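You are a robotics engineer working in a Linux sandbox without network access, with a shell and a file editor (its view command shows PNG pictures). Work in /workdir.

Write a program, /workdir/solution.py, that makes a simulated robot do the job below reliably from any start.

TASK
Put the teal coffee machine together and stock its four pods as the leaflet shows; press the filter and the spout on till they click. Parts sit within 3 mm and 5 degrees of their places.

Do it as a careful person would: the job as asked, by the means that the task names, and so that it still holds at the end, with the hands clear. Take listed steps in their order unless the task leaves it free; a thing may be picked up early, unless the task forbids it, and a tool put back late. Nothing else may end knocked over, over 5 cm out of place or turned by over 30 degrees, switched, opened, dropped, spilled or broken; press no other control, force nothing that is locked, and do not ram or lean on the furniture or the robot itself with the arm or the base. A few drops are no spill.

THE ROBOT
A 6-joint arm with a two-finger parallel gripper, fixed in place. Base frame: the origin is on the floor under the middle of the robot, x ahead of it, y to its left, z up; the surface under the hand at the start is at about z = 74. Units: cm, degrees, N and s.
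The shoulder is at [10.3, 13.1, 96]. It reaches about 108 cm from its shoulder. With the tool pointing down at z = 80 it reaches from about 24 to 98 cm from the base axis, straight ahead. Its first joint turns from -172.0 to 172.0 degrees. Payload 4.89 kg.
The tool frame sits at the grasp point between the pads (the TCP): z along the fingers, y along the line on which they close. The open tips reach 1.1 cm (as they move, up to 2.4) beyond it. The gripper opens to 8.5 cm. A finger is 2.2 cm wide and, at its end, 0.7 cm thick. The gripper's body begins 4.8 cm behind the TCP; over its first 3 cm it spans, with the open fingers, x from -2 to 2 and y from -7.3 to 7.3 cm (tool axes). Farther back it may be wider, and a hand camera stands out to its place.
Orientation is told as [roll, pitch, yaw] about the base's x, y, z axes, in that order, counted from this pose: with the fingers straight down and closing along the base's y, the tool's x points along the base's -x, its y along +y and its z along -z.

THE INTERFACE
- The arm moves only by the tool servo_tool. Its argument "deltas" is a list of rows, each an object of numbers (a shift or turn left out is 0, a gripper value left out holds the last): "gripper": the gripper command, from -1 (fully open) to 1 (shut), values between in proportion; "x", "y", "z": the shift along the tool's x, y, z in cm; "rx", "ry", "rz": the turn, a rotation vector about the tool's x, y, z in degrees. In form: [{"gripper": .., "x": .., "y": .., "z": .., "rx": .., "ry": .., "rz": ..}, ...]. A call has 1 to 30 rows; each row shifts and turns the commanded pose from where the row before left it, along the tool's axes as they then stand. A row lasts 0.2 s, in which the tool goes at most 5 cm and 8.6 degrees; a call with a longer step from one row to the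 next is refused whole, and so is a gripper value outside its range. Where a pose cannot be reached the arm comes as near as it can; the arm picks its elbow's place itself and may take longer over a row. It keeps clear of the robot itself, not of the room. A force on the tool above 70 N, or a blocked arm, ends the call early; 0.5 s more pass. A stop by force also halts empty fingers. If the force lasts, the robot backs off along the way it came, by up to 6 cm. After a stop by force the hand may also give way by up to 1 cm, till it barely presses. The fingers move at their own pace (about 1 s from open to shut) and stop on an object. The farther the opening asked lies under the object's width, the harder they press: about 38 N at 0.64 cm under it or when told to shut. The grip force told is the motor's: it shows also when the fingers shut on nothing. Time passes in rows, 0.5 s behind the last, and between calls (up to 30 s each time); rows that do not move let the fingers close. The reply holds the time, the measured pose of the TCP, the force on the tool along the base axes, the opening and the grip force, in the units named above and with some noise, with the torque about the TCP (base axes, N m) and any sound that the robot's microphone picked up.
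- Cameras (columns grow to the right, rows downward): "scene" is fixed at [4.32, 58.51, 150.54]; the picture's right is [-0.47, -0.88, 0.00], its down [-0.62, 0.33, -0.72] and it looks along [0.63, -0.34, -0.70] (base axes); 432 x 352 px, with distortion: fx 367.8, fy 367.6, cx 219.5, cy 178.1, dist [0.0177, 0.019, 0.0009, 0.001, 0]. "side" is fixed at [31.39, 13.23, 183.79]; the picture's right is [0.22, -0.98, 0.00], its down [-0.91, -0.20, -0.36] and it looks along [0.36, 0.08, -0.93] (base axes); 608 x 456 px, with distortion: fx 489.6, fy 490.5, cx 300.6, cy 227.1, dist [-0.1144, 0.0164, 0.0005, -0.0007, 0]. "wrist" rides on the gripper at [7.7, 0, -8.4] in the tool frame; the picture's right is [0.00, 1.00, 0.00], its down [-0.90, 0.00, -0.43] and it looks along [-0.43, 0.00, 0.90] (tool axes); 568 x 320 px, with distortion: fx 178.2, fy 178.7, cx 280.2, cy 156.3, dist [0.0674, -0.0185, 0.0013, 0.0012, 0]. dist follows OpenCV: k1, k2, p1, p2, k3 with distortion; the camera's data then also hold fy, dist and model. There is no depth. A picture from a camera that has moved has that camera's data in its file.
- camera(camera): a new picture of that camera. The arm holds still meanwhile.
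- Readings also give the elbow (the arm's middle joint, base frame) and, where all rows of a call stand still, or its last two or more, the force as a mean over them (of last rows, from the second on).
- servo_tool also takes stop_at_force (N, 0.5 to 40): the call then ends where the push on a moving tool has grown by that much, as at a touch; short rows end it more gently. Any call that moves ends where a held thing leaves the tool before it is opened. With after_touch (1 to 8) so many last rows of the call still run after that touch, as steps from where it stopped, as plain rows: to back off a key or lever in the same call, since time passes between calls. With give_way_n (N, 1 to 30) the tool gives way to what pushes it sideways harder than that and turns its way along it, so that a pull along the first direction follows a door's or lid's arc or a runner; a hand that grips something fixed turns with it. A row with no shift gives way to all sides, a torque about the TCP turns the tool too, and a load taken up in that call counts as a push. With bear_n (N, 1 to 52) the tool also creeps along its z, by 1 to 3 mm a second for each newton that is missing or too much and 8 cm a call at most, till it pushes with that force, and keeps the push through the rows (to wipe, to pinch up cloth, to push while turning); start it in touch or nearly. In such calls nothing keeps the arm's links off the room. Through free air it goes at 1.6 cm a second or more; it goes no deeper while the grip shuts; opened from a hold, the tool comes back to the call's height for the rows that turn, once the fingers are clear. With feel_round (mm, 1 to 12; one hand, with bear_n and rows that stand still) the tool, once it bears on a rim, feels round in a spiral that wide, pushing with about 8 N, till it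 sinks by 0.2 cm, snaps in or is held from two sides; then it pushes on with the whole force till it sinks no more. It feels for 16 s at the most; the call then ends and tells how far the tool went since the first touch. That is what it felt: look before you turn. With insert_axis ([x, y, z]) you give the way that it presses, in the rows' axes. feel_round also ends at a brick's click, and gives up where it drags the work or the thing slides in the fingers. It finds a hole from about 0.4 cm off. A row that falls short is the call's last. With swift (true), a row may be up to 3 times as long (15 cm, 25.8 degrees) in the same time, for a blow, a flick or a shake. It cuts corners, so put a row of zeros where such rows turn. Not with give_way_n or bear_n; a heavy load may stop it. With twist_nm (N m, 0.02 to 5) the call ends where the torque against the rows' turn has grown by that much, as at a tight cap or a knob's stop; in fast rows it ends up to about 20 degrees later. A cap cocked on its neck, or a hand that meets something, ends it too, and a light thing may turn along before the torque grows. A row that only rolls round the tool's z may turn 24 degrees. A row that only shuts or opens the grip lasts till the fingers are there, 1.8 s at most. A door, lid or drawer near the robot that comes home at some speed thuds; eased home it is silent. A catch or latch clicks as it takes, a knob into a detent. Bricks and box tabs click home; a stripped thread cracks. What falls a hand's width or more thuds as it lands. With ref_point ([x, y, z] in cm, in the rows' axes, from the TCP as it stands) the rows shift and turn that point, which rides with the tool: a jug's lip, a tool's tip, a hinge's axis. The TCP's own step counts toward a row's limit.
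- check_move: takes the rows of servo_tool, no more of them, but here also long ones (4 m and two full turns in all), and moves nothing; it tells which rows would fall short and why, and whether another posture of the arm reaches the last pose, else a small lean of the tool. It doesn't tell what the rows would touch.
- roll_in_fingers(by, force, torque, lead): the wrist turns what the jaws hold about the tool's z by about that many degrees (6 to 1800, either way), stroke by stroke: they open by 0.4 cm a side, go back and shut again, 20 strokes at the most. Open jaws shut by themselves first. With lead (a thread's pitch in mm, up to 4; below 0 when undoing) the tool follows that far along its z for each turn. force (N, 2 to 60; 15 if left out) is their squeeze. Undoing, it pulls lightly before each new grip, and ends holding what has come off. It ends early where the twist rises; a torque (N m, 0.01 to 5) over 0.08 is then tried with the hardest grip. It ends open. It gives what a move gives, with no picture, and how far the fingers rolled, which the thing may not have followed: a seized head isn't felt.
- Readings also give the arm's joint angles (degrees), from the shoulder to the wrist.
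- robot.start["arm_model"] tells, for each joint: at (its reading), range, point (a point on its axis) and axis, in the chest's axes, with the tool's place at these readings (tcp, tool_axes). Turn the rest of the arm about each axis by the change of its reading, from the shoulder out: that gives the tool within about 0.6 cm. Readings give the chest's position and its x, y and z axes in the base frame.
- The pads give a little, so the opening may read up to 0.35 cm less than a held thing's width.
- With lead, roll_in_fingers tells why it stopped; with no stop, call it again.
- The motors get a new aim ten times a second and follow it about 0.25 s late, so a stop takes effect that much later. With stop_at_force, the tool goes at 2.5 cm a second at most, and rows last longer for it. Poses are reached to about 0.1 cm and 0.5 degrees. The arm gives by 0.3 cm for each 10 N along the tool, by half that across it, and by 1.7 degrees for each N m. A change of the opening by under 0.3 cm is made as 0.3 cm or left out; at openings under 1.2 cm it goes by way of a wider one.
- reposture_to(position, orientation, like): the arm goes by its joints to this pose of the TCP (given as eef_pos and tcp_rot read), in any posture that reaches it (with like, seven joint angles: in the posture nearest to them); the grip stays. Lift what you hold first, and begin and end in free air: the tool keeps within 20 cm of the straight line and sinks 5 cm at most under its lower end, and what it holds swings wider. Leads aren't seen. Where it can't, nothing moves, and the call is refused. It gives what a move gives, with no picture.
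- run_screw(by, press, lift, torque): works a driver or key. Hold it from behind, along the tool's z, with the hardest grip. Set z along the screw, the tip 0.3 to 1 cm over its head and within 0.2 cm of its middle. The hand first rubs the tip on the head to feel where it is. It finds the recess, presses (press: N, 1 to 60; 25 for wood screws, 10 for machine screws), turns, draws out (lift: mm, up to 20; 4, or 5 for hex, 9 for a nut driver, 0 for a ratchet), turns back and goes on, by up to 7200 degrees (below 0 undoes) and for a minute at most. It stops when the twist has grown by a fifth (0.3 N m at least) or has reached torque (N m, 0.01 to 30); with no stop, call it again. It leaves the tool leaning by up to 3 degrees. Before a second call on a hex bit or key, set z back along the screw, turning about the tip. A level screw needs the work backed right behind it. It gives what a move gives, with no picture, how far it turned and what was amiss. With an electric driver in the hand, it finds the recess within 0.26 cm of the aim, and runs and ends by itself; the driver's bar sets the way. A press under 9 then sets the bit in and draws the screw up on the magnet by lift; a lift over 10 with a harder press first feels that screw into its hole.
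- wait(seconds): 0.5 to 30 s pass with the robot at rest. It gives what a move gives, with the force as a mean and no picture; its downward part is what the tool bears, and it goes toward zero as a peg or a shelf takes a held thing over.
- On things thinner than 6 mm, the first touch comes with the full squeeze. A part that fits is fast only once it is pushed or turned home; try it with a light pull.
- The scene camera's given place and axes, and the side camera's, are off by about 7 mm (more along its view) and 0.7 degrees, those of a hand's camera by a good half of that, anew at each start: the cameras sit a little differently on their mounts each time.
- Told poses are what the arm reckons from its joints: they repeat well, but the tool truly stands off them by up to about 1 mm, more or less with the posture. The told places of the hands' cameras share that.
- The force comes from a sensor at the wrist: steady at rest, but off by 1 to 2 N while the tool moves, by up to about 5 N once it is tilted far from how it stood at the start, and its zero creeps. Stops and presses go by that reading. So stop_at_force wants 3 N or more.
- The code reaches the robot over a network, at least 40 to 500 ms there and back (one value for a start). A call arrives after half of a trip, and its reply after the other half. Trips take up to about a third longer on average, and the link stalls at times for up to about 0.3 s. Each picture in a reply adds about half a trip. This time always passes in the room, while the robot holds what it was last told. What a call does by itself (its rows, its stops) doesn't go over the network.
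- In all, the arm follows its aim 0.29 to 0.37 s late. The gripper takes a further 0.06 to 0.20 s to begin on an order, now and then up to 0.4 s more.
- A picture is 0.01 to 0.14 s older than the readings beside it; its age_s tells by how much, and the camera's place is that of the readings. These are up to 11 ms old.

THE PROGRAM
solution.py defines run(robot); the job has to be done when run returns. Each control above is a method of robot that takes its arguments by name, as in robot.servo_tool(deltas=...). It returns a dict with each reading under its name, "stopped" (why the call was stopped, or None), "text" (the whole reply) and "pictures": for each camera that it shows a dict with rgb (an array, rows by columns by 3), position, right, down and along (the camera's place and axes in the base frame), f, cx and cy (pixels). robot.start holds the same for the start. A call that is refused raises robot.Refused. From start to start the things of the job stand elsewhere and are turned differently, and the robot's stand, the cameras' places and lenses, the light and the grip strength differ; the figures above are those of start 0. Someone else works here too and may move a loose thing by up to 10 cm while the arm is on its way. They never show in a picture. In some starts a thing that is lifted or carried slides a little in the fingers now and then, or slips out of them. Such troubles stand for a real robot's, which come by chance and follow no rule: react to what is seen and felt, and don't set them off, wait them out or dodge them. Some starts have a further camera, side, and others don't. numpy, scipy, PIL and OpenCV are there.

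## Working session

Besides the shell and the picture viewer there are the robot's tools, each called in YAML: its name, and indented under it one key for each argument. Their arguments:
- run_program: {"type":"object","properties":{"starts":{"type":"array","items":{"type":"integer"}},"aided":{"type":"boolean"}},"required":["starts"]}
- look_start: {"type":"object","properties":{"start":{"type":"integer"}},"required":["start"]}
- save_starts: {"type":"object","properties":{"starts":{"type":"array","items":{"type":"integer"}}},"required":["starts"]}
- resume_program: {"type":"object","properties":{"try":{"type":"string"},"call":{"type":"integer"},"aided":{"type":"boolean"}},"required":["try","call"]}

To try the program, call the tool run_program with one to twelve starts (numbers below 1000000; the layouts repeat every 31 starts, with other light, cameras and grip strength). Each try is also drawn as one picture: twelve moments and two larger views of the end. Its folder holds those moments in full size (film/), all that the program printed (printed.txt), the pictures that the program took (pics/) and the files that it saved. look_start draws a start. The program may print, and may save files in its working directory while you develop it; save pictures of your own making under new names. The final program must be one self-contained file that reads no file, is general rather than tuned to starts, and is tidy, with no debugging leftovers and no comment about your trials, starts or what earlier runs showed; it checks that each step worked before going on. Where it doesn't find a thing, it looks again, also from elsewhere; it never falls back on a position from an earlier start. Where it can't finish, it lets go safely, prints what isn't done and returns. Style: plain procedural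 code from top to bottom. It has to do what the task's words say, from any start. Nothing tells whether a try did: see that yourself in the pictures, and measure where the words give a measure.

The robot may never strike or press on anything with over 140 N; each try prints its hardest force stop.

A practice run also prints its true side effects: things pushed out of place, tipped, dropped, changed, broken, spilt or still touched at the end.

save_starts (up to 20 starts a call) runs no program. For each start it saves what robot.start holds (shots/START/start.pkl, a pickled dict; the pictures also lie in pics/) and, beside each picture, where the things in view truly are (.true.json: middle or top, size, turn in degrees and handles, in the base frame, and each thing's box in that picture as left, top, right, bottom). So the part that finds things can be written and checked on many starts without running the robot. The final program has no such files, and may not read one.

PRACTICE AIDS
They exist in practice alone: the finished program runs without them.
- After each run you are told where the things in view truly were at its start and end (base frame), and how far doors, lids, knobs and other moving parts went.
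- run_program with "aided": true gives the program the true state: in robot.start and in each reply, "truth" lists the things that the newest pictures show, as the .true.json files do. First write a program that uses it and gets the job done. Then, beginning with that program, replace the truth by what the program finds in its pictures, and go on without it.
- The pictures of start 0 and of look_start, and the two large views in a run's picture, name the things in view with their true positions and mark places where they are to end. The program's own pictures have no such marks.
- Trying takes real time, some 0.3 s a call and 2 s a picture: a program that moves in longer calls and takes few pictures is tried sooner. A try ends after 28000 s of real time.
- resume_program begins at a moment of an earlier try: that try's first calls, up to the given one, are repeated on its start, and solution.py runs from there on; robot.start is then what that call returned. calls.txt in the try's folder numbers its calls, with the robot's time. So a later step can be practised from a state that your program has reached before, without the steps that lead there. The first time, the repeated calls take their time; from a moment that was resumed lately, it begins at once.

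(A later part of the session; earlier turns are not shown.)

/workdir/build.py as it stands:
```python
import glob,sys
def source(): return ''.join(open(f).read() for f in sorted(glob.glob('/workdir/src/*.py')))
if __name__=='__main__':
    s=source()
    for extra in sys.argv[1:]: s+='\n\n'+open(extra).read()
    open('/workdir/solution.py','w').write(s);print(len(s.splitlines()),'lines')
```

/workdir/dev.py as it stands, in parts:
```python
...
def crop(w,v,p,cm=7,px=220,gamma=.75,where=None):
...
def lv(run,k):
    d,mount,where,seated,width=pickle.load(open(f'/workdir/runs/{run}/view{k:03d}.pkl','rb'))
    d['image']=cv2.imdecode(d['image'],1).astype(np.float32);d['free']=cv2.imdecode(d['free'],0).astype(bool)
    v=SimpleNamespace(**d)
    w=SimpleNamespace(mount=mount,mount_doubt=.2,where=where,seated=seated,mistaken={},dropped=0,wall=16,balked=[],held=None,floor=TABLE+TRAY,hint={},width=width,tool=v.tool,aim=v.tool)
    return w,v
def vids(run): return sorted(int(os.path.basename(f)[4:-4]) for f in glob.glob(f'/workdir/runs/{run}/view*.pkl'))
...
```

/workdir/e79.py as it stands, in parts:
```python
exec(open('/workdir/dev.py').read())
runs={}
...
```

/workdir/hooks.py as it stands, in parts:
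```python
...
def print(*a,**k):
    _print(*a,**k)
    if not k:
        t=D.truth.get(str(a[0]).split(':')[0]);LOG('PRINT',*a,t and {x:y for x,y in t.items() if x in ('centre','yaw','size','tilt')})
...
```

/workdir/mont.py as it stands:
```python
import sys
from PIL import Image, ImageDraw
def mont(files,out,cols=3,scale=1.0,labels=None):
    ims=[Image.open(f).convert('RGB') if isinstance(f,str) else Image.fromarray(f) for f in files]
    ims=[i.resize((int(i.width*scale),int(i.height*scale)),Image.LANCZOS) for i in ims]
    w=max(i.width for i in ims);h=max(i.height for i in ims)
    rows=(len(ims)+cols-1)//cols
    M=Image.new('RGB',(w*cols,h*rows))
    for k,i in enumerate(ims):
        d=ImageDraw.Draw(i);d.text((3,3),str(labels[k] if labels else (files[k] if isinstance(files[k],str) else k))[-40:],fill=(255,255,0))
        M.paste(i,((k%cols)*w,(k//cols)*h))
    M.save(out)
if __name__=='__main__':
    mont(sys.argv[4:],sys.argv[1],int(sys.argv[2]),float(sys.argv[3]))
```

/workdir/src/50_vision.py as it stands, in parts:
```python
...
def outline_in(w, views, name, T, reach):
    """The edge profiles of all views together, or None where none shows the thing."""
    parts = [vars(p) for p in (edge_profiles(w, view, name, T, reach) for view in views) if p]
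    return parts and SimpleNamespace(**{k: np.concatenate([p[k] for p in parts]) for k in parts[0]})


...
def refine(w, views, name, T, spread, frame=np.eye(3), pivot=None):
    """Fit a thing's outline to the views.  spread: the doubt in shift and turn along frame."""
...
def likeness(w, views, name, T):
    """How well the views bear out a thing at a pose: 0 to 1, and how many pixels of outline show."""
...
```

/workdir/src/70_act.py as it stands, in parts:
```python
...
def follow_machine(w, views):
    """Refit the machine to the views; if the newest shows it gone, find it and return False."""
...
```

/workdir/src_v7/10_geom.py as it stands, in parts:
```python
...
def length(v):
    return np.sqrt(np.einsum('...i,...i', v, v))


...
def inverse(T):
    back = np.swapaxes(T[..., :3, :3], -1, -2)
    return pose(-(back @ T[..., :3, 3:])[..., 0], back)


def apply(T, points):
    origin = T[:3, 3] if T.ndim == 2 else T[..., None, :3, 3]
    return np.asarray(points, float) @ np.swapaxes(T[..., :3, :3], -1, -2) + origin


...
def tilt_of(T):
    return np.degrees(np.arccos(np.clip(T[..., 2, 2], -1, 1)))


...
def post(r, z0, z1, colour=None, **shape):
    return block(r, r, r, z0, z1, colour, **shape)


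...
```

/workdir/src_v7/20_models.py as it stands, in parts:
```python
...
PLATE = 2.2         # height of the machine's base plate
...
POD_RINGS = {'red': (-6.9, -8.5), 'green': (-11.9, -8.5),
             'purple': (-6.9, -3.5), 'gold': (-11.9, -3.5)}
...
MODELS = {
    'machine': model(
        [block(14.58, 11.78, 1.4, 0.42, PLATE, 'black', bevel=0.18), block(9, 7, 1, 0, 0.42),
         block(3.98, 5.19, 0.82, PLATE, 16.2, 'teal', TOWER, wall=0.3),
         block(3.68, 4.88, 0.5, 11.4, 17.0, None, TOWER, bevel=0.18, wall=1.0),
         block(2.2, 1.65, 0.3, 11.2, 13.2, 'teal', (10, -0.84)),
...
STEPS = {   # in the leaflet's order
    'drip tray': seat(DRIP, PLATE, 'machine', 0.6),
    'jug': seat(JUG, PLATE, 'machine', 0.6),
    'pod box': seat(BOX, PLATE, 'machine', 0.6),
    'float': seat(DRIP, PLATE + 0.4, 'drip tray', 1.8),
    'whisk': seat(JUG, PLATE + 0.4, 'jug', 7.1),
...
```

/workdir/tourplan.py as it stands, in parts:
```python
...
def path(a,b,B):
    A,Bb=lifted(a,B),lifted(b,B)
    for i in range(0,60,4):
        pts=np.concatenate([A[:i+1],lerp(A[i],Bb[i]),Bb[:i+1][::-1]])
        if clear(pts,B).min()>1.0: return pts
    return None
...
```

run_program:
  starts: [414,415,416,417,418,419,420,421,422,423,424,425]
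  aided: true

```text
start 414: the program ran to its end; ended at 1253 s after 491 calls; force stops 0; side effects: none; picture: runs/024_start414/film.png
truly, at the start (base frame, cm): teal coffee machine middle [58.7, -30.2, 82.5], turned -90.0 degrees; drip tray middle [49.5, -6.3, 75.5], turned -90.0 degrees; red float middle [72.9, 16.3, 75.4], turned -32.0 degrees; cup grid middle [47.9, 2.7, 75.3], turned -15.0 degrees; grey pod box middle [69.5, 10.5, 78.4], turned -90.0 degrees; grey box lid middle [69.5, 2.0, 75.5], turned -90.0 degrees; frother jug middle [59.5, 10.5, 78.1], turned -90.0 degrees; frother whisk middle [59.2, 1.0, 77.5], turned -32.0 degrees; round frother lid middle [70.0, -6.3, 75.6], turned -90.0 degrees; clear water tank middle [69.4, -69.8, 81.4], turned -84.0 degrees; black tank lid middle [56.9, -71.1, 75.5], turned -84.0 degrees; brew unit middle [68.3, -55.0, 77.7], turned 113.0 degrees; teal machine hood middle [56.2, -56.6, 76.9], turned -84.0 degrees; gold coffee pod middle [47.6, -66.6, 75.8], turned -84.0 degrees; purple coffee pod middle [46.3, -54.5, 75.8], turned -84.0 degrees; green coffee pod middle [54.3, -64.3, 75.8], turned -73.0 degrees
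truly, at the end (base frame, cm): teal coffee machine middle [58.7, -30.2, 82.5], turned -90.0 degrees; drip tray middle [51.9, -40.1, 77.3], turned -90.0 degrees; red float middle [51.9, -40.1, 78.0], turned -138.0 degrees; cup grid middle [51.9, -40.0, 78.6], turned 90.0 degrees; grey pod box middle [64.8, -19.9, 80.2], turned -90.0 degrees; grey box lid middle [64.7, -19.9, 84.7], turned -90.0 degrees; frother jug middle [52.4, -30.6, 79.9], turned -136.0 degrees; frother whisk middle [52.5, -30.7, 79.7], turned -61.0 degrees; round frother lid middle [52.4, -30.7, 84.3], turned -120.0 degrees; clear water tank middle [64.7, -29.6, 83.2], turned -90.0 degrees; black tank lid middle [64.7, -29.7, 90.7], turned -90.0 degrees; brew unit middle [64.7, -40.2, 89.8], turned 90.0 degrees; teal machine hood middle [64.7, -40.2, 92.7], turned -90.0 degrees; gold coffee pod middle [55.1, -18.2, 77.6], turned -54.0 degrees; purple coffee pod middle [55.3, -23.3, 77.6], turned -84.0 degrees; green coffee pod middle [50.1, -18.3, 77.6], turned -43.0 degrees
The machine is put together and stocked.

start 415: the program ran to its end; ended at 1161 s after 454 calls; force stops 0; side effects: none; picture: runs/024_start415/film.png
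truly, at the start (base frame, cm): teal coffee machine middle [68.5, 18.8, 82.5], turned -45.0 degrees; drip tray middle [43.9, 32.7, 75.5], turned 15.0 degrees; red float middle [31.4, 36.4, 75.4], turned 65.0 degrees; cup grid middle [37.1, 42.6, 75.2], turned -87.0 degrees; grey pod box middle [48.8, 56.6, 78.4], turned -45.0 degrees; grey box lid middle [54.8, 50.6, 75.5], turned -45.0 degrees; frother jug middle [42.4, 51.1, 78.1], turned -138.0 degrees; frother whisk middle [47.0, 45.0, 77.5], turned -15.0 degrees; round frother lid middle [59.9, 45.2, 75.6], turned 133.0 degrees; clear water tank middle [107.3, -1.2, 81.4], turned -48.0 degrees; black tank lid middle [98.0, -9.5, 75.5], turned -48.0 degrees; brew unit middle [94.6, 9.5, 77.7], turned -144.0 degrees; teal machine hood middle [88.9, 1.9, 76.9], turned -48.0 degrees; gold coffee pod middle [87.8, -11.3, 75.8], turned -48.0 degrees; purple coffee pod middle [79.7, -2.2, 75.8], turned -48.0 degrees; green coffee pod middle [101.5, 3.4, 75.8], turned -127.0 degrees
truly, at the end (base frame, cm): teal coffee machine middle [68.5, 18.8, 82.5], turned -45.0 degrees; drip tray middle [70.9, 6.8, 77.3], turned -45.0 degrees; red float middle [70.8, 6.8, 78.0], turned 50.0 degrees; cup grid middle [71.0, 6.8, 78.6], turned -45.0 degrees; grey pod box middle [65.6, 30.3, 80.2], turned -44.0 degrees; grey box lid middle [65.6, 30.3, 84.7], turned -45.0 degrees; frother jug middle [64.5, 14.0, 79.9], turned 179.0 degrees; frother whisk middle [64.5, 14.0, 79.7], turned -45.0 degrees; round frother lid middle [64.5, 14.0, 84.3], turned 104.0 degrees; clear water tank middle [72.4, 23.4, 83.2], turned -45.0 degrees; black tank lid middle [72.4, 23.3, 90.7], turned -44.0 degrees; brew unit middle [79.8, 15.9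, 89.8], turned 135.0 degrees; teal machine hood middle [79.9, 16.0, 92.7], turned -44.0 degrees; gold coffee pod middle [57.7, 24.7, 77.6], turned -18.0 degrees; purple coffee pod middle [61.1, 21.1, 77.6], turned -3.0 degrees; green coffee pod middle [54.1, 21.0, 77.6], turned -109.0 degrees
The machine is put together and stocked.

start 416: the program ran to its end; ended at 1207 s after 473 calls; force stops 0; side effects: none; picture: runs/024_start416/film.png
truly, at the start (base frame, cm): teal coffee machine middle [55.8, -38.8, 82.5], turned -95.0 degrees; drip tray middle [49.0, -15.6, 75.5], turned -85.0 degrees; red float middle [49.8, -5.0, 75.8], turned -85.0 degrees; cup grid middle [47.5, 0.6, 75.2], turned -85.0 degrees; grey pod box middle [67.4, 2.9, 78.4], turned -85.0 degrees; grey box lid middle [69.3, -5.7, 75.6], turned -90.0 degrees; frother jug middle [56.4, 0.8, 78.1], turned 81.0 degrees; frother whisk middle [55.7, -9.8, 77.5], turned -85.0 degrees; round frother lid middle [69.4, -13.8, 75.6], turned -85.0 degrees; clear water tank middle [69.0, -78.5, 81.4], turned -90.0 degrees; black tank lid middle [55.8, -73.0, 75.5], turned -83.0 degrees; brew unit middle [69.5, -61.5, 77.7], turned -90.0 degrees; teal machine hood middle [57.3, -64.0, 76.9], turned -90.0 degrees; gold coffee pod middle [54.5, -85.1, 75.4], turned -21.0 degrees; purple coffee pod middle [47.7, -60.9, 75.8], turned -90.0 degrees; green coffee pod middle [47.7, -79.1, 75.8], turned -90.0 degrees
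truly, at the end (base frame, cm): teal coffee machine middle [55.8, -38.8, 82.5], turned -95.0 degrees; drip tray middle [48.2, -48.2, 77.3], turned -94.0 degrees; red float middle [48.3, -48.2, 78.0], turned 165.0 degrees; cup grid middle [48.2, -48.2, 78.6], turned -94.0 degrees; grey pod box middle [62.8, -29.1, 80.2], turned -94.0 degrees; grey box lid middle [62.7, -29.0, 84.7], turned -94.0 degrees; frother jug middle [49.6, -38.7, 79.9], turned 47.0 degrees; frother whisk middle [49.7, -38.7, 79.7], turned -120.0 degrees; round frother lid middle [49.5, -38.7, 84.3], turned -119.0 degrees; clear water tank middle [61.8, -38.8, 83.2], turned -95.0 degrees; black tank lid middle [61.7, -38.8, 90.7], turned -95.0 degrees; teal machine hood middle [61.0, -49.2, 92.7], turned -94.0 degrees; gold coffee pod middle [53.2, -26.5, 77.6], turned 6.0 degrees; purple coffee pod middle [52.9, -31.7, 77.6], turned -65.0 degrees; green coffee pod middle [48.2, -26.2, 77.6], turned -64.0 degrees; red coffee pod middle [47.9, -31.2, 77.6], turned -80.0 degrees
cup grid: the cup grid is no longer where it was; trying again
The machine is put together and stocked.

start 417: the program ran to its end; ended at 2101 s after 756 calls; force stops 0; side effects: none; picture: runs/024_start417/film.png
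truly, at the start (base frame, cm): teal coffee machine middle [73.5, 31.1, 82.5], turned -45.0 degrees; drip tray middle [41.7, 43.2, 75.5], turned 147.0 degrees; red float middle [40.0, 34.6, 75.4], turned 167.0 degrees; cup grid middle [35.0, 49.1, 75.2], turned -45.0 degrees; grey pod box middle [48.8, 63.6, 78.4], turned -45.0 degrees; grey box lid middle [54.8, 57.6, 75.5], turned -45.0 degrees; frother jug middle [41.7, 56.6, 78.1], turned -45.0 degrees; frother whisk middle [40.0, 64.0, 77.1], turned 56.0 degrees; round frother lid middle [63.4, 52.3, 75.6], turned -180.0 degrees; clear water tank middle [104.7, 6.4, 81.4], turned -42.0 degrees; black tank lid middle [96.4, -2.9, 75.5], turned -42.0 degrees; brew unit middle [92.3, 18.1, 77.7], turned -42.0 degrees; teal machine hood middle [86.1, 7.3, 76.9], turned -42.0 degrees; gold coffee pod middle [86.4, -5.8, 75.8], turned -42.0 degrees; purple coffee pod middle [89.1, -0.5, 75.8], turned -36.0 degrees; green coffee pod middle [91.0, -9.9, 75.8], turned -42.0 degrees
truly, at the end (base frame, cm): teal coffee machine middle [73.5, 31.1, 82.5], turned -45.0 degrees; drip tray middle [75.7, 19.2, 77.3], turned 135.0 degrees; red float middle [75.6, 19.2, 78.0], turned 121.0 degrees; cup grid middle [75.7, 19.1, 78.6], turned -45.0 degrees; grey pod box middle [70.7, 42.7, 80.2], turned -45.0 degrees; grey box lid middle [70.7, 42.7, 84.7], turned -45.0 degrees; frother jug middle [69.5, 26.4, 79.9], turned -72.0 degrees; frother whisk middle [69.5, 26.3, 79.7], turned 13.0 degrees; round frother lid middle [69.4, 26.3, 84.3], turned 166.0 degrees; clear water tank middle [77.3, 35.7, 83.2], turned -45.0 degrees; black tank lid middle [77.4, 35.7, 90.7], turned -45.0 degrees; brew unit middle [84.8, 28.3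, 89.8], turned -45.0 degrees; teal machine hood middle [84.8, 28.3, 92.7], turned -45.0 degrees; gold coffee pod middle [62.7, 37.2, 77.6], turned -11.0 degrees; purple coffee pod middle [66.1, 33.5, 77.6], turned -36.0 degrees; green coffee pod middle [59.1, 33.6, 77.6], turned -11.0 degrees
pod box: the pod box slipped out of the fingers; trying again
whisk: the whisk slipped out of the fingers; trying again
spout: the spout slipped out of the fingers; trying again
The machine is put together and stocked.

start 418: the program ran to its end; ended at 1209 s after 490 calls; force stops 0; side effects: none; picture: runs/024_start418/film.png
truly, at the start (base frame, cm): teal coffee machine middle [73.6, 17.5, 82.5], turned -49.0 degrees; drip tray middle [50.1, 27.0, 75.5], turned -45.0 degrees; red float middle [37.5, 47.3, 75.4], turned 45.0 degrees; cup grid middle [38.5, 38.5, 75.2], turned -45.0 degrees; grey pod box middle [52.3, 53.0, 78.4], turned -45.0 degrees; grey box lid middle [58.3, 47.0, 75.5], turned -45.0 degrees; frother jug middle [45.3, 46.0, 78.1], turned -45.0 degrees; frother whisk middle [48.0, 34.4, 77.5], turned -58.0 degrees; round frother lid middle [64.6, 41.5, 75.6], turned -45.0 degrees; clear water tank middle [106.6, -0.8, 81.4], turned 71.0 degrees; black tank lid middle [99.0, -12.0, 75.5], turned -45.0 degrees; brew unit middle [96.2, 9.2, 77.7], turned -45.0 degrees; teal machine hood middle [89.3, -1.2, 76.9], turned -45.0 degrees; gold coffee pod middle [88.9, -14.4, 75.8], turned -45.0 degrees; purple coffee pod middle [80.3, -5.8, 75.8], turned -45.0 degrees; green coffee pod middle [97.6, -22.4, 75.4], turned -113.0 degrees
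truly, at the end (base frame, cm): teal coffee machine middle [73.6, 17.5, 82.5], turned -49.0 degrees; drip tray middle [75.0, 5.4, 77.3], turned -49.0 degrees; red float middle [75.0, 5.4, 78.0], turned -49.0 degrees; cup grid middle [75.0, 5.4, 78.6], turned -49.0 degrees; grey pod box middle [71.6, 29.2, 80.2], turned -49.0 degrees; grey box lid middle [71.5, 29.2, 84.7], turned -49.0 degrees; frother jug middle [69.3, 13.0, 79.9], turned -82.0 degrees; frother whisk middle [69.3, 13.0, 79.7], turned -77.0 degrees; round frother lid middle [69.3, 13.0, 84.3], turned -64.0 degrees; clear water tank middle [77.8, 21.8, 83.2], turned 131.0 degrees; black tank lid middle [77.8, 21.7, 90.7], turned -49.0 degrees; brew unit middle [84.7, 13.9, 89.8], turned -49.0 degrees; teal machine hood middle [84.7, 13.9, 92.7], turned -48.0 degrees; gold coffee pod middle [63.1, 24.2, 77.6], turned -18.0 degrees; purple coffee pod middle [66.4, 20.4, 77.6], turned -4.0 degrees; green coffee pod middle [59.3, 20.8, 77.6], turned -86.0 degrees
tank lid: the tank lid is no longer where it was; trying again
The machine is put together and stocked.

start 419: the program ran to its end; ended at 1210 s after 451 calls; force stops 0; side effects: none; picture: runs/024_start419/film.png
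truly, at the start (base frame, cm): teal coffee machine middle [67.2, 25.3, 82.5], turned -50.0 degrees; drip tray middle [46.5, 37.6, 75.5], turned -45.0 degrees; red float middle [41.2, 40.7, 75.8], turned -76.0 degrees; cup grid middle [36.2, 48.9, 75.2], turned 52.0 degrees; grey pod box middle [48.8, 63.6, 78.4], turned -45.0 degrees; grey box lid middle [54.8, 57.6, 75.5], turned -45.0 degrees; frother jug middle [41.7, 56.6, 78.1], turned -45.0 degrees; frother whisk middle [40.9, 66.3, 77.1], turned 16.0 degrees; round frother lid middle [61.0, 52.1, 75.6], turned -45.0 degrees; clear water tank middle [109.4, 7.7, 81.4], turned -39.0 degrees; black tank lid middle [101.5, -2.0, 75.5], turned -39.0 degrees; brew unit middle [96.5, 18.9, 77.7], turned -39.0 degrees; teal machine hood middle [90.8, 7.8, 76.9], turned -39.0 degrees; gold coffee pod middle [91.7, -5.3, 75.8], turned -39.0 degrees; purple coffee pod middle [82.3, 2.4, 75.8], turned -39.0 degrees; green coffee pod middle [103.0, 13.3, 75.8], turned 44.0 degrees
truly, at the end (base frame, cm): teal coffee machine middle [67.2, 25.3, 82.5], turned -50.0 degrees; drip tray middle [68.4, 13.2, 77.3], turned -49.0 degrees; red float middle [68.4, 13.2, 78.0], turned -126.0 degrees; cup grid middle [68.5, 13.3, 78.6], turned 130.0 degrees; grey pod box middle [65.3, 37.0, 80.2], turned -50.0 degrees; grey box lid middle [65.4, 37.1, 84.7], turned -50.0 degrees; frother jug middle [62.8, 20.8, 79.9], turned -78.0 degrees; frother whisk middle [62.8, 20.9, 79.7], turned -33.0 degrees; round frother lid middle [62.9, 20.8, 84.3], turned -65.0 degrees; clear water tank middle [71.4, 29.5, 83.2], turned -50.0 degrees; black tank lid middle [71.4, 29.4, 90.7], turned -50.0 degrees; brew unit middle [78.2, 21.4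, 89.8], turned -50.0 degrees; teal machine hood middle [78.3, 21.5, 92.7], turned -50.0 degrees; gold coffee pod middle [56.8, 32.1, 77.6], turned 16.0 degrees; purple coffee pod middle [60.0, 28.4, 77.6], turned -89.0 degrees; green coffee pod middle [53.0, 29.0, 77.6], turned 54.0 degrees
The machine is put together and stocked.

start 420: the program ran to its end; ended at 1303 s after 529 calls; force stops 0; side effects: none; picture: runs/024_start420/film.png
truly, at the start (base frame, cm): teal coffee machine middle [61.9, 20.9, 82.5], turned 49.0 degrees; drip tray middle [42.4, 33.0, 75.5], turned -37.0 degrees; red float middle [36.3, 38.4, 75.8], turned -169.0 degrees; cup grid middle [29.4, 42.8, 75.2], turned -37.0 degrees; grey pod box middle [41.0, 59.0, 78.4], turned -37.0 degrees; grey box lid middle [47.8, 53.9, 75.5], turned -37.0 degrees; frother jug middle [35.0, 51.1, 78.1], turned -37.0 degrees; frother whisk middle [41.4, 46.2, 77.5], turned -37.0 degrees; round frother lid middle [54.7, 49.3, 75.6], turned -37.0 degrees; clear water tank middle [106.8, 7.0, 81.4], turned -41.0 degrees; black tank lid middle [98.6, -2.4, 75.5], turned -41.0 degrees; brew unit middle [94.3, 18.6, 77.7], turned -41.0 degrees; teal machine hood middle [88.2, 7.7, 76.9], turned -41.0 degrees; gold coffee pod middle [88.7, -5.5, 75.8], turned -41.0 degrees; purple coffee pod middle [79.5, 2.5, 75.8], turned -41.0 degrees; green coffee pod middle [93.3, -9.5, 75.8], turned -41.0 degrees
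truly, at the end (base frame, cm): teal coffee machine middle [61.9, 20.9, 82.5], turned 49.0 degrees; drip tray middle [73.6, 23.9, 77.3], turned 49.0 degrees; red float middle [73.6, 23.8, 78.0], turned -104.0 degrees; cup grid middle [73.6, 23.8, 78.6], turned 49.0 degrees; grey pod box middle [50.5, 17.3, 80.2], turned -131.0 degrees; grey box lid middle [50.5, 17.2, 84.7], turned -131.0 degrees; frother jug middle [66.9, 17.1, 79.9], turned -82.0 degrees; frother whisk middle [67.0, 17.2, 79.7], turned -71.0 degrees; round frother lid middle [66.9, 17.1, 84.3], turned -63.0 degrees; clear water tank middle [57.1, 24.5, 83.2], turned 48.0 degrees; black tank lid middle [57.1, 24.5, 90.7], turned 49.0 degrees; brew unit middle [64.0, 32.3, 89.8], turned 48.0 degrees; teal machine hood middle [64.1, 32.3, 92.7], turned 49.0 degrees; gold coffee pod middle [56.7, 9.6, 77.6], turned -33.0 degrees; purple coffee pod middle [59.8, 13.4, 77.6], turned -52.0 degrees; green coffee pod middle [60.4, 6.4, 77.6], turned -38.0 degrees
jug: the jug is no longer where it was; trying again
red pod: the red pod does not sit right; trying again
red pod: the red pod does not sit right; trying again
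The machine is put together and stocked.

start 421: the program ran to its end; ended at 1207 s after 477 calls; force stops 0; side effects: none; picture: runs/024_start421/film.png
truly, at the start (base frame, cm): teal coffee machine middle [69.0, 14.4, 82.5], turned 23.0 degrees; drip tray middle [53.6, 30.5, 75.5], turned -45.0 degrees; red float middle [65.0, 38.0, 75.8], turned -23.0 degrees; cup grid middle [44.0, 41.9, 75.2], turned -41.0 degrees; grey pod box middle [55.9, 56.6, 78.4], turned -45.0 degrees; grey box lid middle [61.9, 50.6, 75.5], turned -45.0 degrees; frother jug middle [48.8, 49.5, 78.1], turned -45.0 degrees; frother whisk middle [33.9, 43.6, 77.1], turned 79.0 degrees; round frother lid middle [68.1, 45.0, 75.6], turned -45.0 degrees; clear water tank middle [113.7, -2.3, 81.4], turned -55.0 degrees; black tank lid middle [103.5, -9.4, 75.5], turned -55.0 degrees; brew unit middle [105.5, 10.8, 77.7], turned 113.0 degrees; teal machine hood middle [95.8, 2.9, 76.9], turned -55.0 degrees; gold coffee pod middle [98.5, -4.6, 75.8], turned 41.0 degrees; purple coffee pod middle [86.2, -0.1, 75.8], turned -55.0 degrees; green coffee pod middle [96.7, -15.0, 75.8], turned -55.0 degrees
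truly, at the end (base frame, cm): teal coffee machine middle [69.0, 14.4, 82.5], turned 23.0 degrees; drip tray middle [81.0, 12.1, 77.3], turned 23.0 degrees; red float middle [81.0, 12.1, 78.0], turned -54.0 degrees; cup grid middle [81.0, 12.2, 78.6], turned 23.0 degrees; grey pod box middle [57.2, 16.0, 80.2], turned -156.0 degrees; grey box lid middle [57.1, 16.0, 84.7], turned -156.0 degrees; frother jug middle [71.9, 8.9, 79.9], turned -79.0 degrees; frother whisk middle [71.8, 8.9, 79.7], turned 28.0 degrees; round frother lid middle [71.9, 8.9, 84.3], turned -81.0 degrees; clear water tank middle [66.2, 19.7, 83.2], turned 24.0 degrees; black tank lid middle [66.3, 19.8, 90.7], turned 24.0 degrees; brew unit middle [75.8, 23.9, 89.8], turned -157.0 degrees; teal machine hood middle [75.8, 23.9, 92.7], turned 23.0 degrees; gold coffee pod middle [59.5, 6.5, 77.6], turned 49.0 degrees; purple coffee pod middle [64.2, 8.4, 77.6], turned -45.0 degrees; green coffee pod middle [61.4, 1.8, 77.6], turned -46.0 degrees
cup grid: the fingers did not close on the cup grid; trying again
The machine is put together and stocked.

start 422: the program ran to its end; ended at 1176 s after 454 calls; force stops 0; side effects: none; picture: runs/024_start422/film.png
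truly, at the start (base frame, cm): teal coffee machine middle [71.0, 31.8, 82.5], turned 34.0 degrees; drip tray middle [49.3, 41.7, 75.5], turned -47.0 degrees; red float middle [47.5, 52.5, 75.8], turned -73.0 degrees; cup grid middle [38.2, 53.7, 75.2], turned -47.0 degrees; grey pod box middle [52.6, 67.6, 78.4], turned -47.0 degrees; grey box lid middle [58.3, 61.4, 75.5], turned -47.0 degrees; frother jug middle [45.2, 60.8, 78.1], turned -47.0 degrees; frother whisk middle [52.8, 54.1, 77.5], turned -22.0 degrees; round frother lid middle [64.4, 55.7, 75.6], turned -47.0 degrees; clear water tank middle [107.8, 11.0, 81.4], turned -45.0 degrees; black tank lid middle [99.0, 2.1, 75.5], turned -45.0 degrees; brew unit middle [96.2, 23.3, 77.7], turned -45.0 degrees; teal machine hood middle [89.3, 12.9, 76.9], turned -45.0 degrees; gold coffee pod middle [92.1, -5.0, 75.8], turned -9.0 degrees; purple coffee pod middle [93.8, 6.3, 75.8], turned -42.0 degrees; green coffee pod middle [102.0, -4.1, 75.4], turned -41.0 degrees
truly, at the end (base frame, cm): teal coffee machine middle [71.0, 31.8, 82.5], turned 34.0 degrees; drip tray middle [83.0, 31.7, 77.3], turned 34.0 degrees; red float middle [83.0, 31.7, 78.0], turned -115.0 degrees; cup grid middle [82.9, 31.7, 78.6], turned 33.0 degrees; grey pod box middle [59.0, 31.2, 80.2], turned -146.0 degrees; grey box lid middle [58.9, 31.3, 84.7], turned -146.0 degrees; frother jug middle [74.8, 26.9, 79.9], turned -90.0 degrees; frother whisk middle [74.8, 27.0, 79.7], turned -49.0 degrees; round frother lid middle [74.8, 26.9, 84.3], turned -73.0 degrees; clear water tank middle [67.2, 36.5, 83.2], turned 33.0 degrees; black tank lid middle [67.3, 36.5, 90.7], turned 33.0 degrees; brew unit middle [76.0, 42.3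, 89.8], turned 34.0 degrees; teal machine hood middle [75.9, 42.2, 92.7], turned 34.0 degrees; gold coffee pod middle [63.0, 22.3, 77.6], turned 10.0 degrees; purple coffee pod middle [67.2, 25.0, 77.6], turned -24.0 degrees; green coffee pod middle [65.7, 18.0, 77.6], turned -22.0 degrees
The machine is put together and stocked.

start 423: the program ran to its end; ended at 1215 s after 481 calls; force stops 0; side effects: none; picture: runs/024_start423/film.png
truly, at the start (base frame, cm): teal coffee machine middle [68.3, 28.0, 82.5], turned -48.0 degrees; drip tray middle [46.5, 37.6, 75.5], turned -45.0 degrees; red float middle [49.4, 53.9, 75.8], turned 148.0 degrees; cup grid middle [35.0, 49.1, 75.2], turned -45.0 degrees; grey pod box middle [40.5, 42.6, 78.4], turned -48.0 degrees; grey box lid middle [54.8, 57.6, 75.5], turned -45.0 degrees; frother jug middle [41.7, 56.6, 78.1], turned -45.0 degrees; frother whisk middle [30.7, 54.5, 77.1], turned 24.0 degrees; round frother lid middle [61.0, 52.1, 75.6], turned -45.0 degrees; clear water tank middle [106.8, 9.6, 81.4], turned -47.0 degrees; black tank lid middle [97.8, 3.1, 75.5], turned -143.0 degrees; brew unit middle [95.6, 22.5, 77.7], turned -47.0 degrees; teal machine hood middle [88.3, 12.3, 76.9], turned -47.0 degrees; gold coffee pod middle [87.4, -0.8, 75.8], turned -47.0 degrees; purple coffee pod middle [79.2, 8.1, 75.8], turned -47.0 degrees; green coffee pod middle [91.5, -5.3, 75.8], turned -47.0 degrees
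truly, at the end (base frame, cm): teal coffee machine middle [68.3, 28.0, 82.5], turned -48.0 degrees; drip tray middle [70.0, 16.0, 77.3], turned 132.0 degrees; red float middle [69.9, 16.0, 78.0], turned 112.0 degrees; cup grid middle [70.0, 15.9, 78.6], turned -48.0 degrees; grey pod box middle [66.0, 39.7, 80.2], turned -48.0 degrees; grey box lid middle [66.0, 39.7, 84.7], turned -48.0 degrees; frother jug middle [64.0, 23.5, 79.9], turned -78.0 degrees; frother whisk middle [63.9, 23.5, 79.7], turned -24.0 degrees; round frother lid middle [63.9, 23.5, 84.3], turned -63.0 degrees; clear water tank middle [72.4, 32.4, 83.2], turned -48.0 degrees; black tank lid middle [72.4, 32.3, 90.7], turned -48.0 degrees; brew unit middle [79.4, 24.5, 89.8], turned -48.0 degrees; teal machine hood middle [79.4, 24.7, 92.7], turned -48.0 degrees; gold coffee pod middle [57.6, 34.5, 77.6], turned -20.0 degrees; purple coffee pod middle [61.1, 30.9, 77.6], turned -1.0 degrees; green coffee pod middle [54.0, 31.2, 77.6], turned -20.0 degrees
The machine is put together and stocked.

start 424: the program ran to its end; ended at 1241 s after 474 calls; force stops 0; side effects: none; picture: runs/024_start424/film.png
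truly, at the start (base frame, cm): teal coffee machine middle [67.9, 27.3, 82.5], turned -43.0 degrees; drip tray middle [46.5, 37.6, 75.5], turned -45.0 degrees; red float middle [44.7, 44.4, 75.8], turned 118.0 degrees; cup grid middle [37.8, 48.4, 75.2], turned -34.0 degrees; grey pod box middle [48.8, 63.6, 78.4], turned -45.0 degrees; grey box lid middle [54.8, 57.6, 75.5], turned -45.0 degrees; frother jug middle [41.7, 56.6, 78.1], turned -45.0 degrees; frother whisk middle [47.4, 50.9, 77.5], turned -45.0 degrees; round frother lid middle [61.0, 52.1, 75.6], turned -45.0 degrees; clear water tank middle [103.8, 6.9, 81.4], turned -48.0 degrees; black tank lid middle [94.6, -1.6, 75.5], turned -48.0 degrees; brew unit middle [92.4, 18.6, 77.7], turned -88.0 degrees; teal machine hood middle [85.4, 9.7, 76.9], turned -48.0 degrees; gold coffee pod middle [87.4, 1.3, 75.8], turned 52.0 degrees; purple coffee pod middle [76.2, 5.5, 75.8], turned -48.0 degrees; green coffee pod middle [88.5, -7.9, 75.8], turned -48.0 degrees
truly, at the end (base frame, cm): teal coffee machine middle [67.9, 27.3, 82.5], turned -43.0 degrees; drip tray middle [70.5, 15.5, 77.3], turned -43.0 degrees; red float middle [70.6, 15.5, 78.0], turned 60.0 degrees; cup grid middle [70.4, 15.5, 78.6], turned -43.0 degrees; grey pod box middle [64.7, 38.8, 80.2], turned -43.0 degrees; grey box lid middle [64.7, 38.7, 84.7], turned -44.0 degrees; frother jug middle [64.0, 22.4, 79.9], turned -86.0 degrees; frother whisk middle [64.0, 22.4, 79.7], turned -73.0 degrees; round frother lid middle [64.0, 22.4, 84.3], turned -73.0 degrees; clear water tank middle [71.6, 31.9, 83.2], turned -43.0 degrees; black tank lid middle [71.6, 31.9, 90.7], turned -43.0 degrees; brew unit middle [79.2, 24.8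, 89.8], turned -43.0 degrees; teal machine hood middle [79.2, 24.8, 92.7], turned -43.0 degrees; gold coffee pod middle [56.8, 33.0, 77.6], turned 84.0 degrees; purple coffee pod middle [60.4, 29.4, 77.6], turned -16.0 degrees; green coffee pod middle [53.5, 29.3, 77.6], turned -16.0 degrees
The machine is put together and stocked.

start 425: the program ran to its end; ended at 1384 s after 505 calls; force stops 0; side effects: none; picture: runs/024_start425/film.png
truly, at the start (base frame, cm): teal coffee machine middle [78.3, 29.5, 82.5], turned -43.0 degrees; drip tray middle [55.0, 39.0, 75.5], turned 53.0 degrees; red float middle [49.4, 65.8, 75.4], turned -64.0 degrees; cup grid middle [43.5, 45.6, 75.3], turned -40.0 degrees; grey pod box middle [55.9, 63.6, 78.4], turned -45.0 degrees; grey box lid middle [61.9, 57.6, 75.5], turned -45.0 degrees; frother jug middle [49.5, 55.3, 78.1], turned -45.0 degrees; frother whisk middle [51.5, 48.2, 77.5], turned -38.0 degrees; round frother lid middle [68.1, 52.1, 75.6], turned -45.0 degrees; clear water tank middle [114.4, 5.0, 81.4], turned -53.0 degrees; black tank lid middle [104.4, -2.4, 75.5], turned -53.0 degrees; brew unit middle [104.7, 19.0, 77.7], turned -53.0 degrees; teal machine hood middle [96.4, 9.7, 76.9], turned -53.0 degrees; gold coffee pod middle [94.0, -3.3, 75.8], turned -53.0 degrees; purple coffee pod middle [86.8, 6.5, 75.8], turned -53.0 degrees; green coffee pod middle [97.7, -8.2, 75.8], turned -53.0 degrees
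truly, at the end (base frame, cm): teal coffee machine middle [78.3, 29.5, 82.5], turned -43.0 degrees; drip tray middle [80.9, 17.6, 77.3], turned 137.0 degrees; red float middle [80.9, 17.5, 78.0], turned -47.0 degrees; cup grid middle [80.9, 17.6, 78.6], turned -43.0 degrees; grey pod box middle [75.1, 41.0, 80.2], turned -43.0 degrees; grey box lid middle [75.1, 41.0, 84.7], turned -43.0 degrees; frother jug middle [74.4, 24.6, 79.9], turned -73.0 degrees; frother whisk middle [74.5, 24.6, 79.7], turned -66.0 degrees; round frother lid middle [74.5, 24.6, 84.3], turned -73.0 degrees; clear water tank middle [82.0, 34.2, 83.2], turned -43.0 degrees; black tank lid middle [82.0, 34.2, 90.7], turned -43.0 degrees; brew unit middle [89.8, 27.0, 89.8], turned -43.0 degrees; teal machine hood middle [89.8, 27.0, 92.7], turned -43.0 degrees; gold coffee pod middle [67.3, 35.1, 77.6], turned -21.0 degrees; purple coffee pod middle [70.8, 31.6, 77.6], turned -37.0 degrees; green coffee pod middle [63.8, 31.4, 77.6], turned -20.0 degrees
cup grid: the cup grid is no longer where it was; trying again
The machine is put together and stocked.
```

```bash
cd /workdir && grep -n "===== red pod" runs/024_start420/log.txt; awk '/===== red pod/{p=1} /===== green pod/{p=0} p' runs/024_start420/log.txt | cut -c1-210; echo; awk '/===== cup grid/{p=1} /===== round lid/{p=0} p' runs/024_start421/log.txt | head -12 | cut -c1-210
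```

```text
174:[380] ===== red pod clock 958.5 real 1295
187:[404] ===== red pod clock 1009.8 real 1354
204:[439] ===== red pod clock 1096.3 real 1461
[380] ===== red pod clock 958.5 real 1295
[382]   confirm True [  0.6  168.02] moved [ 0.11 -0.02 -0.05] z 74.25 
[382]   plan {'direct': True} cost 1.9 width 2.58 skew 0 tcp [ 0.   -0.6   3.27] pick tilt 0 put tilt 0 cpu 0.6
[385]   confirm True [  0.56 187.53] moved [ 0.01  0.03 -0.02] z 74.22 
[390]   picked w 2.81 held-plan [-0.07 -0.    0.06 -0.04 -0.57 -0.02] 
[393]   hold [ 0.   -0.   -0.01  0.    0.02 -0.  ] [  0.45 146.18] w 2.81 
[393]   machine True [-0.   -0.01  0.01  0.04  0.01 -0.05] [   0.58 2010.72] err [ 0.02 -0.05 -0.04] yaw -0.6
[396]     7 stop_at=5 F [0.2, -0.3, 2.1] M [0.05, -0.05, -0.01] w 2.81 at [ 0.06  0.02 -0.16] | stopped in row 5: FORCE
[396]   let go at [ 0.06  0.02 -0.16] tilt 0.1 F [0.2, -0.3, 2.1]
[401]   machine True [-0.    0.02  0.03 -0.04  0.01  0.05] [   0.56 1816.51] err [-0.   -0.03 -0.01] yaw -0.5
[401]   sits False seen [ 0.43  0.29 -0.09  5.11 -9.56  0.06] TRUE off seat 
[401] PRINT red pod: the red pod does not sit right; trying again None
[404]   machine True [-0.02 -0.    0.06 -0.01  0.02  0.11] [   0.59 1447.26] err [-0.01 -0.05  0.05] yaw -0.4
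[404] ===== red pod clock 1009.8 real 1354
[406]   confirm True [  0.55 107.06] moved [-0.1  -0.03  0.02] z 76.12 
[416]   study [  0.5 604.9] dark 0.0 up [-0.28  0.16  0.95 76.13] turned 26.0
[416]   plan {'direct': True} cost 2.4 width 2.58 skew 0 tcp [ 0.   -0.89  3.67] pick tilt 11 put tilt 8 cpu 0.6
[419]   confirm True [  0.45 153.89] moved [-0. -0.  0.] z 76.13 
[424]   picked w 2.68 held-plan [-0.28 -0.02 -0.06 -0.14  0.03 -0.29] 
[426]   hold [ 0.13 -0.    0.27  0.   -6.17  0.  ] [  0.6 102.3] w 2.68 
[426]   machine True [ 0.01  0.03 -0.07  0.05 -0.02 -0.1 ] [   0.64 1472.06] err [-0.02 -0.03 -0.02] yaw -0.5
[428]     15 stop_at=5 F [0.0, -0.4, 1.3] M [0.09, -0.04, -0.02] w 2.68 at [-0.   -0.01  0.12] | stopped in row 15: FORCE
[429]   hold [ 0.    0.    0.01 -0.    0.01 -0.  ] [  0.6  102.26] w 2.68 
[430]     13 stop_at=12 F [-0.7, 1.5, 2.2] M [0.24, -0.04, -0.01] w 2.68 at [ 0.16  0.14 -0.21] | stopped in row 11: FORCE
[431]     5 bear_n=10 feel_ro=4 F [-0.4, -0.6, 0.9] M [0.07, -0.09, -0.03] w 2.68 at [ 0.17  0.24 -0.19] | the tool went since the first touch: [-0.12, 0.16, 0.03] stopped in row 5: it sank and bears again, or 
[431]   let go at [ 0.17  0.24 -0.19] tilt 1.1 F [-0.4, -0.6, 0.9]
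[436]   machine True [-0.01 -0.02  0.05  0.01  0.01  0.03] [   0.58 2046.89] err [-0.01 -0.05  0.03] yaw -0.5
[436]   sits False seen [-0.08  0.27 -0.08  6.69 -0.   -0.07] TRUE off seat 
[436] PRINT red pod: the red pod does not sit right; trying again None
[439]   machine True [-0.    0.    0.04 -0.    0.01 -0.23] [   0.63 1458.66] err [-0.01 -0.05  0.06] yaw -0.7
[439] ===== red pod clock 1096.3 real 1461
[441]   confirm True [  0.53 112.39] moved [ 0.08 -0.08  0.02] z 76.16 
[441]   plan {'direct': True} cost 2.0 width 2.58 skew 0 tcp [ 0.   -0.6   3.77] pick tilt 6 put tilt 0 cpu 0.6
[444]   confirm True [  0.41 124.42] moved [-0.07 -0.04  0.1 ] z 76.26 
[449]   picked w 2.59 held-plan [ 0.07  0.03  0.07 -0.03 -0.08 -0.14] 
[451]   hold [ 0.01 -0.02  0.    0.05  0.01 -0.01] [  0.38 157.15] w 2.59 
[451]   machine True [-0.01  0.08 -0.1   0.06 -0.06  0.39] [   0.63 1643.15] err [-0.08 -0.01 -0.04] yaw -0.4
[453]     15 stop_at=5 F [-0.2, -0.7, 0.7] M [0.11, -0.05, -0.01] w 2.59 at [-0.09  0.01  0.21] | stopped in row 15: FORCE
[454]   hold [ 0.01 -0.01 -0.    0.01  0.02 -0.  ] [  0.44 157.22] w 2.59 
[455]     14 stop_at=12 F [-0.7, -1.3, 1.3] M [0.07, -0.07, 0.0] w 2.59 at [-0.08 -0.03  0.12] | stopped in row 9: FORCE
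[455]   let go at [-0.08 -0.03  0.12] tilt 0.3 F [-0.7, -1.3, 1.3]
[460]   machine True [-0.01 -0.05  0.08  0.01  0.02 -0.02] [   0.58 1767.47] err [-0.04 -0.05  0.04] yaw -0.4
[460]   sits True seen [-0.15 -0.02 -0.06  0.96  5.09  0.01] TRUE off seat 

[143] ===== cup grid clock 368.8 real 511
[145]   confirm True [  0.72 979.32] moved [-0.03  0.03 -0.08] z 74.31 err [-0.13  0.08 -0.04] yaw 0.4
[145]   plan {'direct': True} cost 3.4 width 5.76 skew 0 tcp [ 0.   -2.4   2.89] pick tilt 0 put tilt 0 cpu 1.3
[148]   confirm True [   0.7  1144.58] moved [0.02 0.01 0.09] z 74.4 err [-0.11  0.09  0.05] yaw 0.4
[154] PRINT cup grid: the fingers did not close on the cup grid; trying again {'centre': [47.9, 47.9, 75.2], 'size': [5.8, 7.6, 1.7], 'yaw': -39.0, 'tilt': 0}
[157]   machine True [ 0.04 -0.02  0.03 -0.02  0.06 -0.02] [   0.65 2358.86] err [0.02 0.06 0.05] yaw 0.5
[157] ===== cup grid clock 401.4 real 545
[157]   search cup grid [43.89 41.85 75.23] {}
[169]   search -> cup grid True [47.85 47.9  74.37] tilt 0.0 [   0.7  2753.08]
[169]   plan {'direct': True} cost 3.4 width 5.76 skew 0 tcp [ 0.   -2.4   2.89] pick tilt 0 put tilt 0 cpu 0.2
[172]   confirm True [   0.67 1144.44] moved [-0.01  0.01  0.02] z 74.4 err [-0.06  0.    0.05] yaw -0.3
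[177]   picked w 5.8 held-plan [-0.02  0.02 -0.1  -0.17 -0.2   0.04] err [-0.09  0.02  0.01] yaw -0.5
```

```bash
cd /workdir && export OMP_NUM_THREADS=1 && cat > e80.py <<'EOF'
exec(open('/workdir/dev.py').read())
run=sys.argv[1];name=sys.argv[2];a,b=int(sys.argv[3]),int(sys.argv[4])
ids=[i for i in vids(run) if a<=i<=b];tiles=[]
for i in ids:
    w,v=lv(run,i);seat=w.where['machine']@STEPS[name].place
    im=crop(w,v,apply(seat,MODELS[name].centre),3.2,200,.6);cv2.putText(im,str(i),(3,14),0,.5,(255,255,255),1)
    im2=crop(w,v,apply(seat,MODELS[name].centre),3.2,200,.6,{name:seat})
    tiles.append(np.vstack([im,im2]))
while len(tiles)%7: tiles.append(tiles[0]*0)
cv2.imwrite('v/a.png',np.vstack([np.hstack(tiles[i:i+7]) for i in range(0,len(tiles),7)])[...,::-1])
EOF
python3 e80.py 024_start420 'red pod' 398 436
```

```text
(no output)
```

View /workdir/v/a.png

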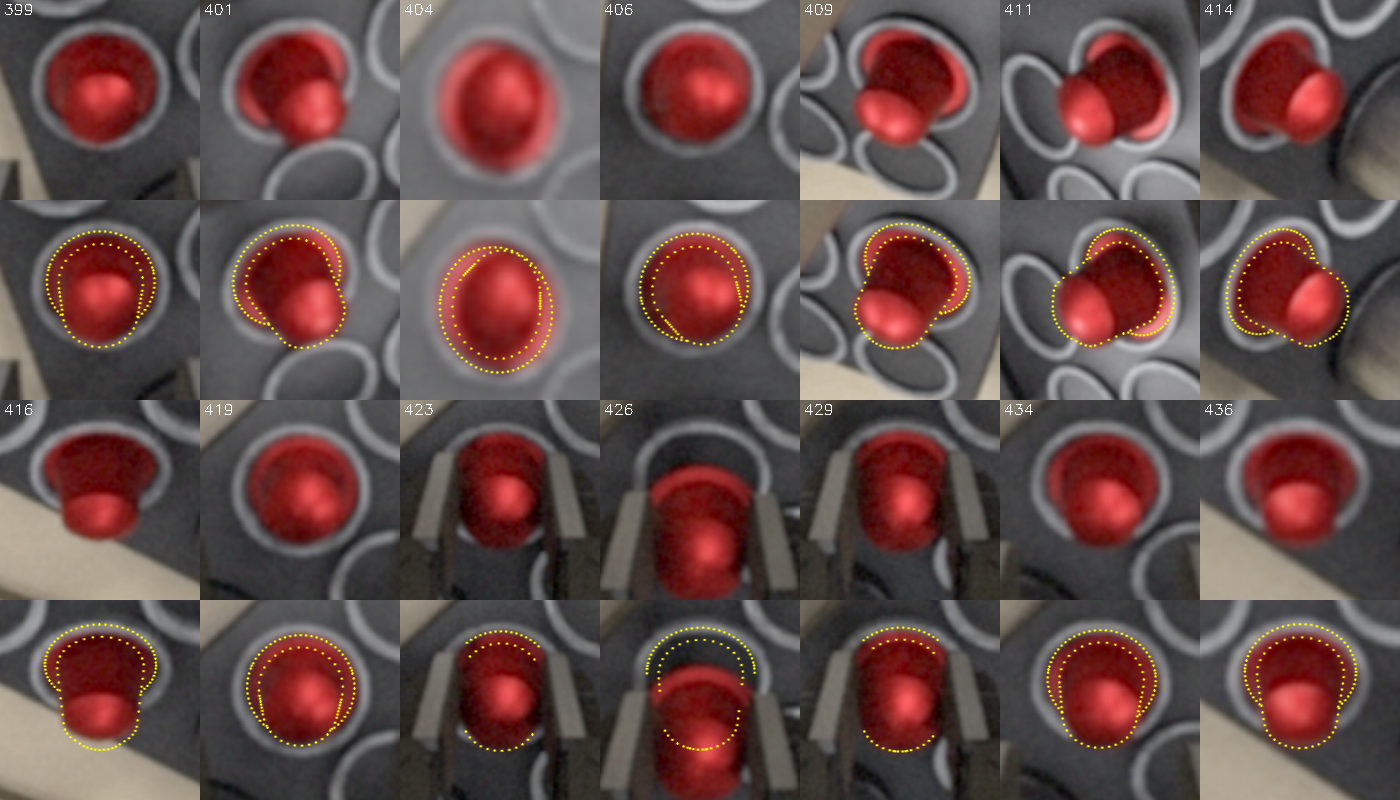

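```bash
cd /workdir && export OMP_NUM_THREADS=1 && cat > e81.py <<'EOF'
exec(open('/workdir/dev.py').read())
import re
cases=[]
for d in sorted(glob.glob('runs/01[4-9]_start*')+glob.glob('runs/02*_start*')):
    r=os.path.basename(d);name=None
    if not os.path.exists(d+'/log.txt'): continue
    ids=vids(r)
    for l in open(d+'/log.txt'):
        m=re.match(r'\[(\d+)\] ===== (.*) clock',l)
        if m: name=m[2]
        m=re.match(r'\[(\d+)\]   sits (\w+) seen.*TRUE off seat ?(.*)',l)
        if m and name.endswith('pod'):
            k=int(m[1]);t=np.array(m[3].strip('[] ').split(),float)
            two=[i for i in ids if i<=k][-2:]
            cases.append((r,name,two,m[2],t))
pickle.dump(cases,open('podcases.pkl','wb'))
print(len(cases))
for c in cases:
    if c[3]=='False' or len(c[4]) and (c[4][2]>0.15 or length(c[4][:2])>0.25): print(c)
EOF
python3 e81.py
```

```text
356
('015_start319', 'green pod', [608, 610], 'True', array([-0.21,  0.1 ,  0.3 ]))
('016_start331', 'red pod', [399, 401], 'False', array([], dtype=float64))
('021_start384', 'red pod', [395, 397], 'False', array([], dtype=float64))
('021_start393', 'green pod', [425, 427], 'True', array([-0.27, -0.02,  0.04]))
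('023_start408', 'red pod', [377, 379], 'False', array([], dtype=float64))
('024_start420', 'red pod', [399, 401], 'False', array([], dtype=float64))
('024_start420', 'red pod', [434, 436], 'False', array([], dtype=float64))
```

```bash
cd /workdir && export OMP_NUM_THREADS=1 && cat > e82.py <<'EOF'
exec(open('/workdir/dev.py').read())
cases=pickle.load(open('podcases.pkl','rb'))
mode=sys.argv[1]
if mode!='0':
    r,z=map(float,mode.split(','))
    MODELS['machine'].blocks=MODELS['machine'].blocks+[post(r,PLATE-.3,z,at=at,wall=0.05) for at in POD_RINGS.values()]
out=[]
sel=[c for i,c in enumerate(cases) if c[3]=='False' or c[0]=='015_start319' or c[1]=='red pod' or i%3==0]
for r,name,two,res,t in sel:
    W=[lv(r,i) for i in two];w=W[-1][0];views=[v for _,v in W]
    follow_machine(w,views);thing=MODELS[name]
    seat=w.where['machine']@STEPS[name].place
    T=w.where[name]=refine(w,views,name,seat,[.25,.25,.25,6,6,3])
    score,pixels=likeness(w,views,name,refine(w,views,name,seat,[0.04,0.04,0.06,0.3,0.3,0.5]))
    points=outline_in(w,views,name,seat,1).points
    off=np.percentile(length(points-apply(T@inverse(seat),points)),75);l=likeness(w,views,name,T)[0]
    out.append((off,score,l-score,tilt_of(inverse(seat)@T),(inverse(seat)@T)[2,3]))
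    if res=='False' or off>.27 or len(t) and t[2]>.15: print(r,name,res,t,np.round(out[-1],2))
out=np.array(out);print(mode,len(out),'pcts off/score/gain/tilt/z');print(np.percentile(out,[5,50,90,98],axis=0).round(2))
EOF
(python3 e82.py 0 > a0.txt & python3 e82.py 1.97,2.62 > a1.txt; wait; cat a0.txt a1.txt)
```

```text
015_start319 green pod True [-0.21  0.1   0.3 ] [0.57 0.37 0.17 7.88 0.28]
016_start331 red pod False [] [ 0.59  0.41  0.13 11.16 -0.04]
016_start333 purple pod True [0.   0.11 0.02] [ 0.28  0.47 -0.04  1.37 -0.16]
016_start337 red pod True [] [ 0.53  0.41  0.08 10.54 -0.06]
017_start330 purple pod True [ 0.02 -0.01 -0.06] [ 0.39  0.35  0.04  7.33 -0.17]
021_start384 red pod False [] [ 0.49  0.46  0.05  9.49 -0.11]
021_start384 red pod True [] [0.31 0.48 0.05 5.38 0.2 ]
022_start403 purple pod True [-0.   -0.02 -0.01] [0.29 0.4  0.02 6.   0.12]
023_start408 red pod False [] [ 0.51  0.43  0.11  9.65 -0.05]
024_start420 red pod False [] [0.26 0.43 0.04 3.9  0.17]
024_start420 red pod False [] [ 0.35  0.43  0.1   6.65 -0.08]
0 182 pcts off/score/gain/tilt/z
[[ 0.06  0.41 -0.02  0.28 -0.07]
 [ 0.11  0.57  0.01  1.29  0.01]
 [ 0.23  0.66  0.04  4.59  0.06]
 [ 0.5   0.71  0.1   8.49  0.17]]
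015_start319 green pod True [-0.21  0.1   0.3 ] [0.52 0.35 0.18 7.67 0.27]
016_start331 red pod False [] [ 0.66  0.32  0.23 12.85  0.02]
016_start333 purple pod True [0.   0.11 0.02] [ 0.32  0.45  0.07  4.08 -0.17]
016_start337 red pod True [] [ 0.56  0.35  0.14 11.26 -0.03]
017_start341 red pod True [] [ 0.32  0.45  0.04  4.65 -0.12]
018_start371 red pod True [] [ 0.6   0.39  0.09 11.04  0.05]
021_start384 red pod False [] [ 0.36  0.42  0.13  4.93 -0.17]
021_start384 red pod True [] [0.35 0.44 0.06 8.16 0.15]
021_start392 purple pod True [-0.08  0.   -0.07] [ 0.33  0.43 -0.02  4.53 -0.2 ]
022_start400 purple pod True [ 0.01 -0.11 -0.12] [ 0.28  0.5   0.03  4.79 -0.16]
023_start408 red pod False [] [ 0.14  0.4   0.02  0.85 -0.08]
024_start420 red pod False [] [ 0.55  0.36  0.12 11.27 -0.11]
024_start420 red pod False [] [ 0.15  0.43  0.03  2.3  -0.07]
1.97,2.62 182 pcts off/score/gain/tilt/z
[[ 0.05  0.37 -0.01  0.27 -0.09]
 [ 0.1   0.55  0.01  1.13 -0.01]
 [ 0.19  0.66  0.05  4.05  0.03]
 [ 0.53  0.73  0.12  9.25  0.1 ]]
```

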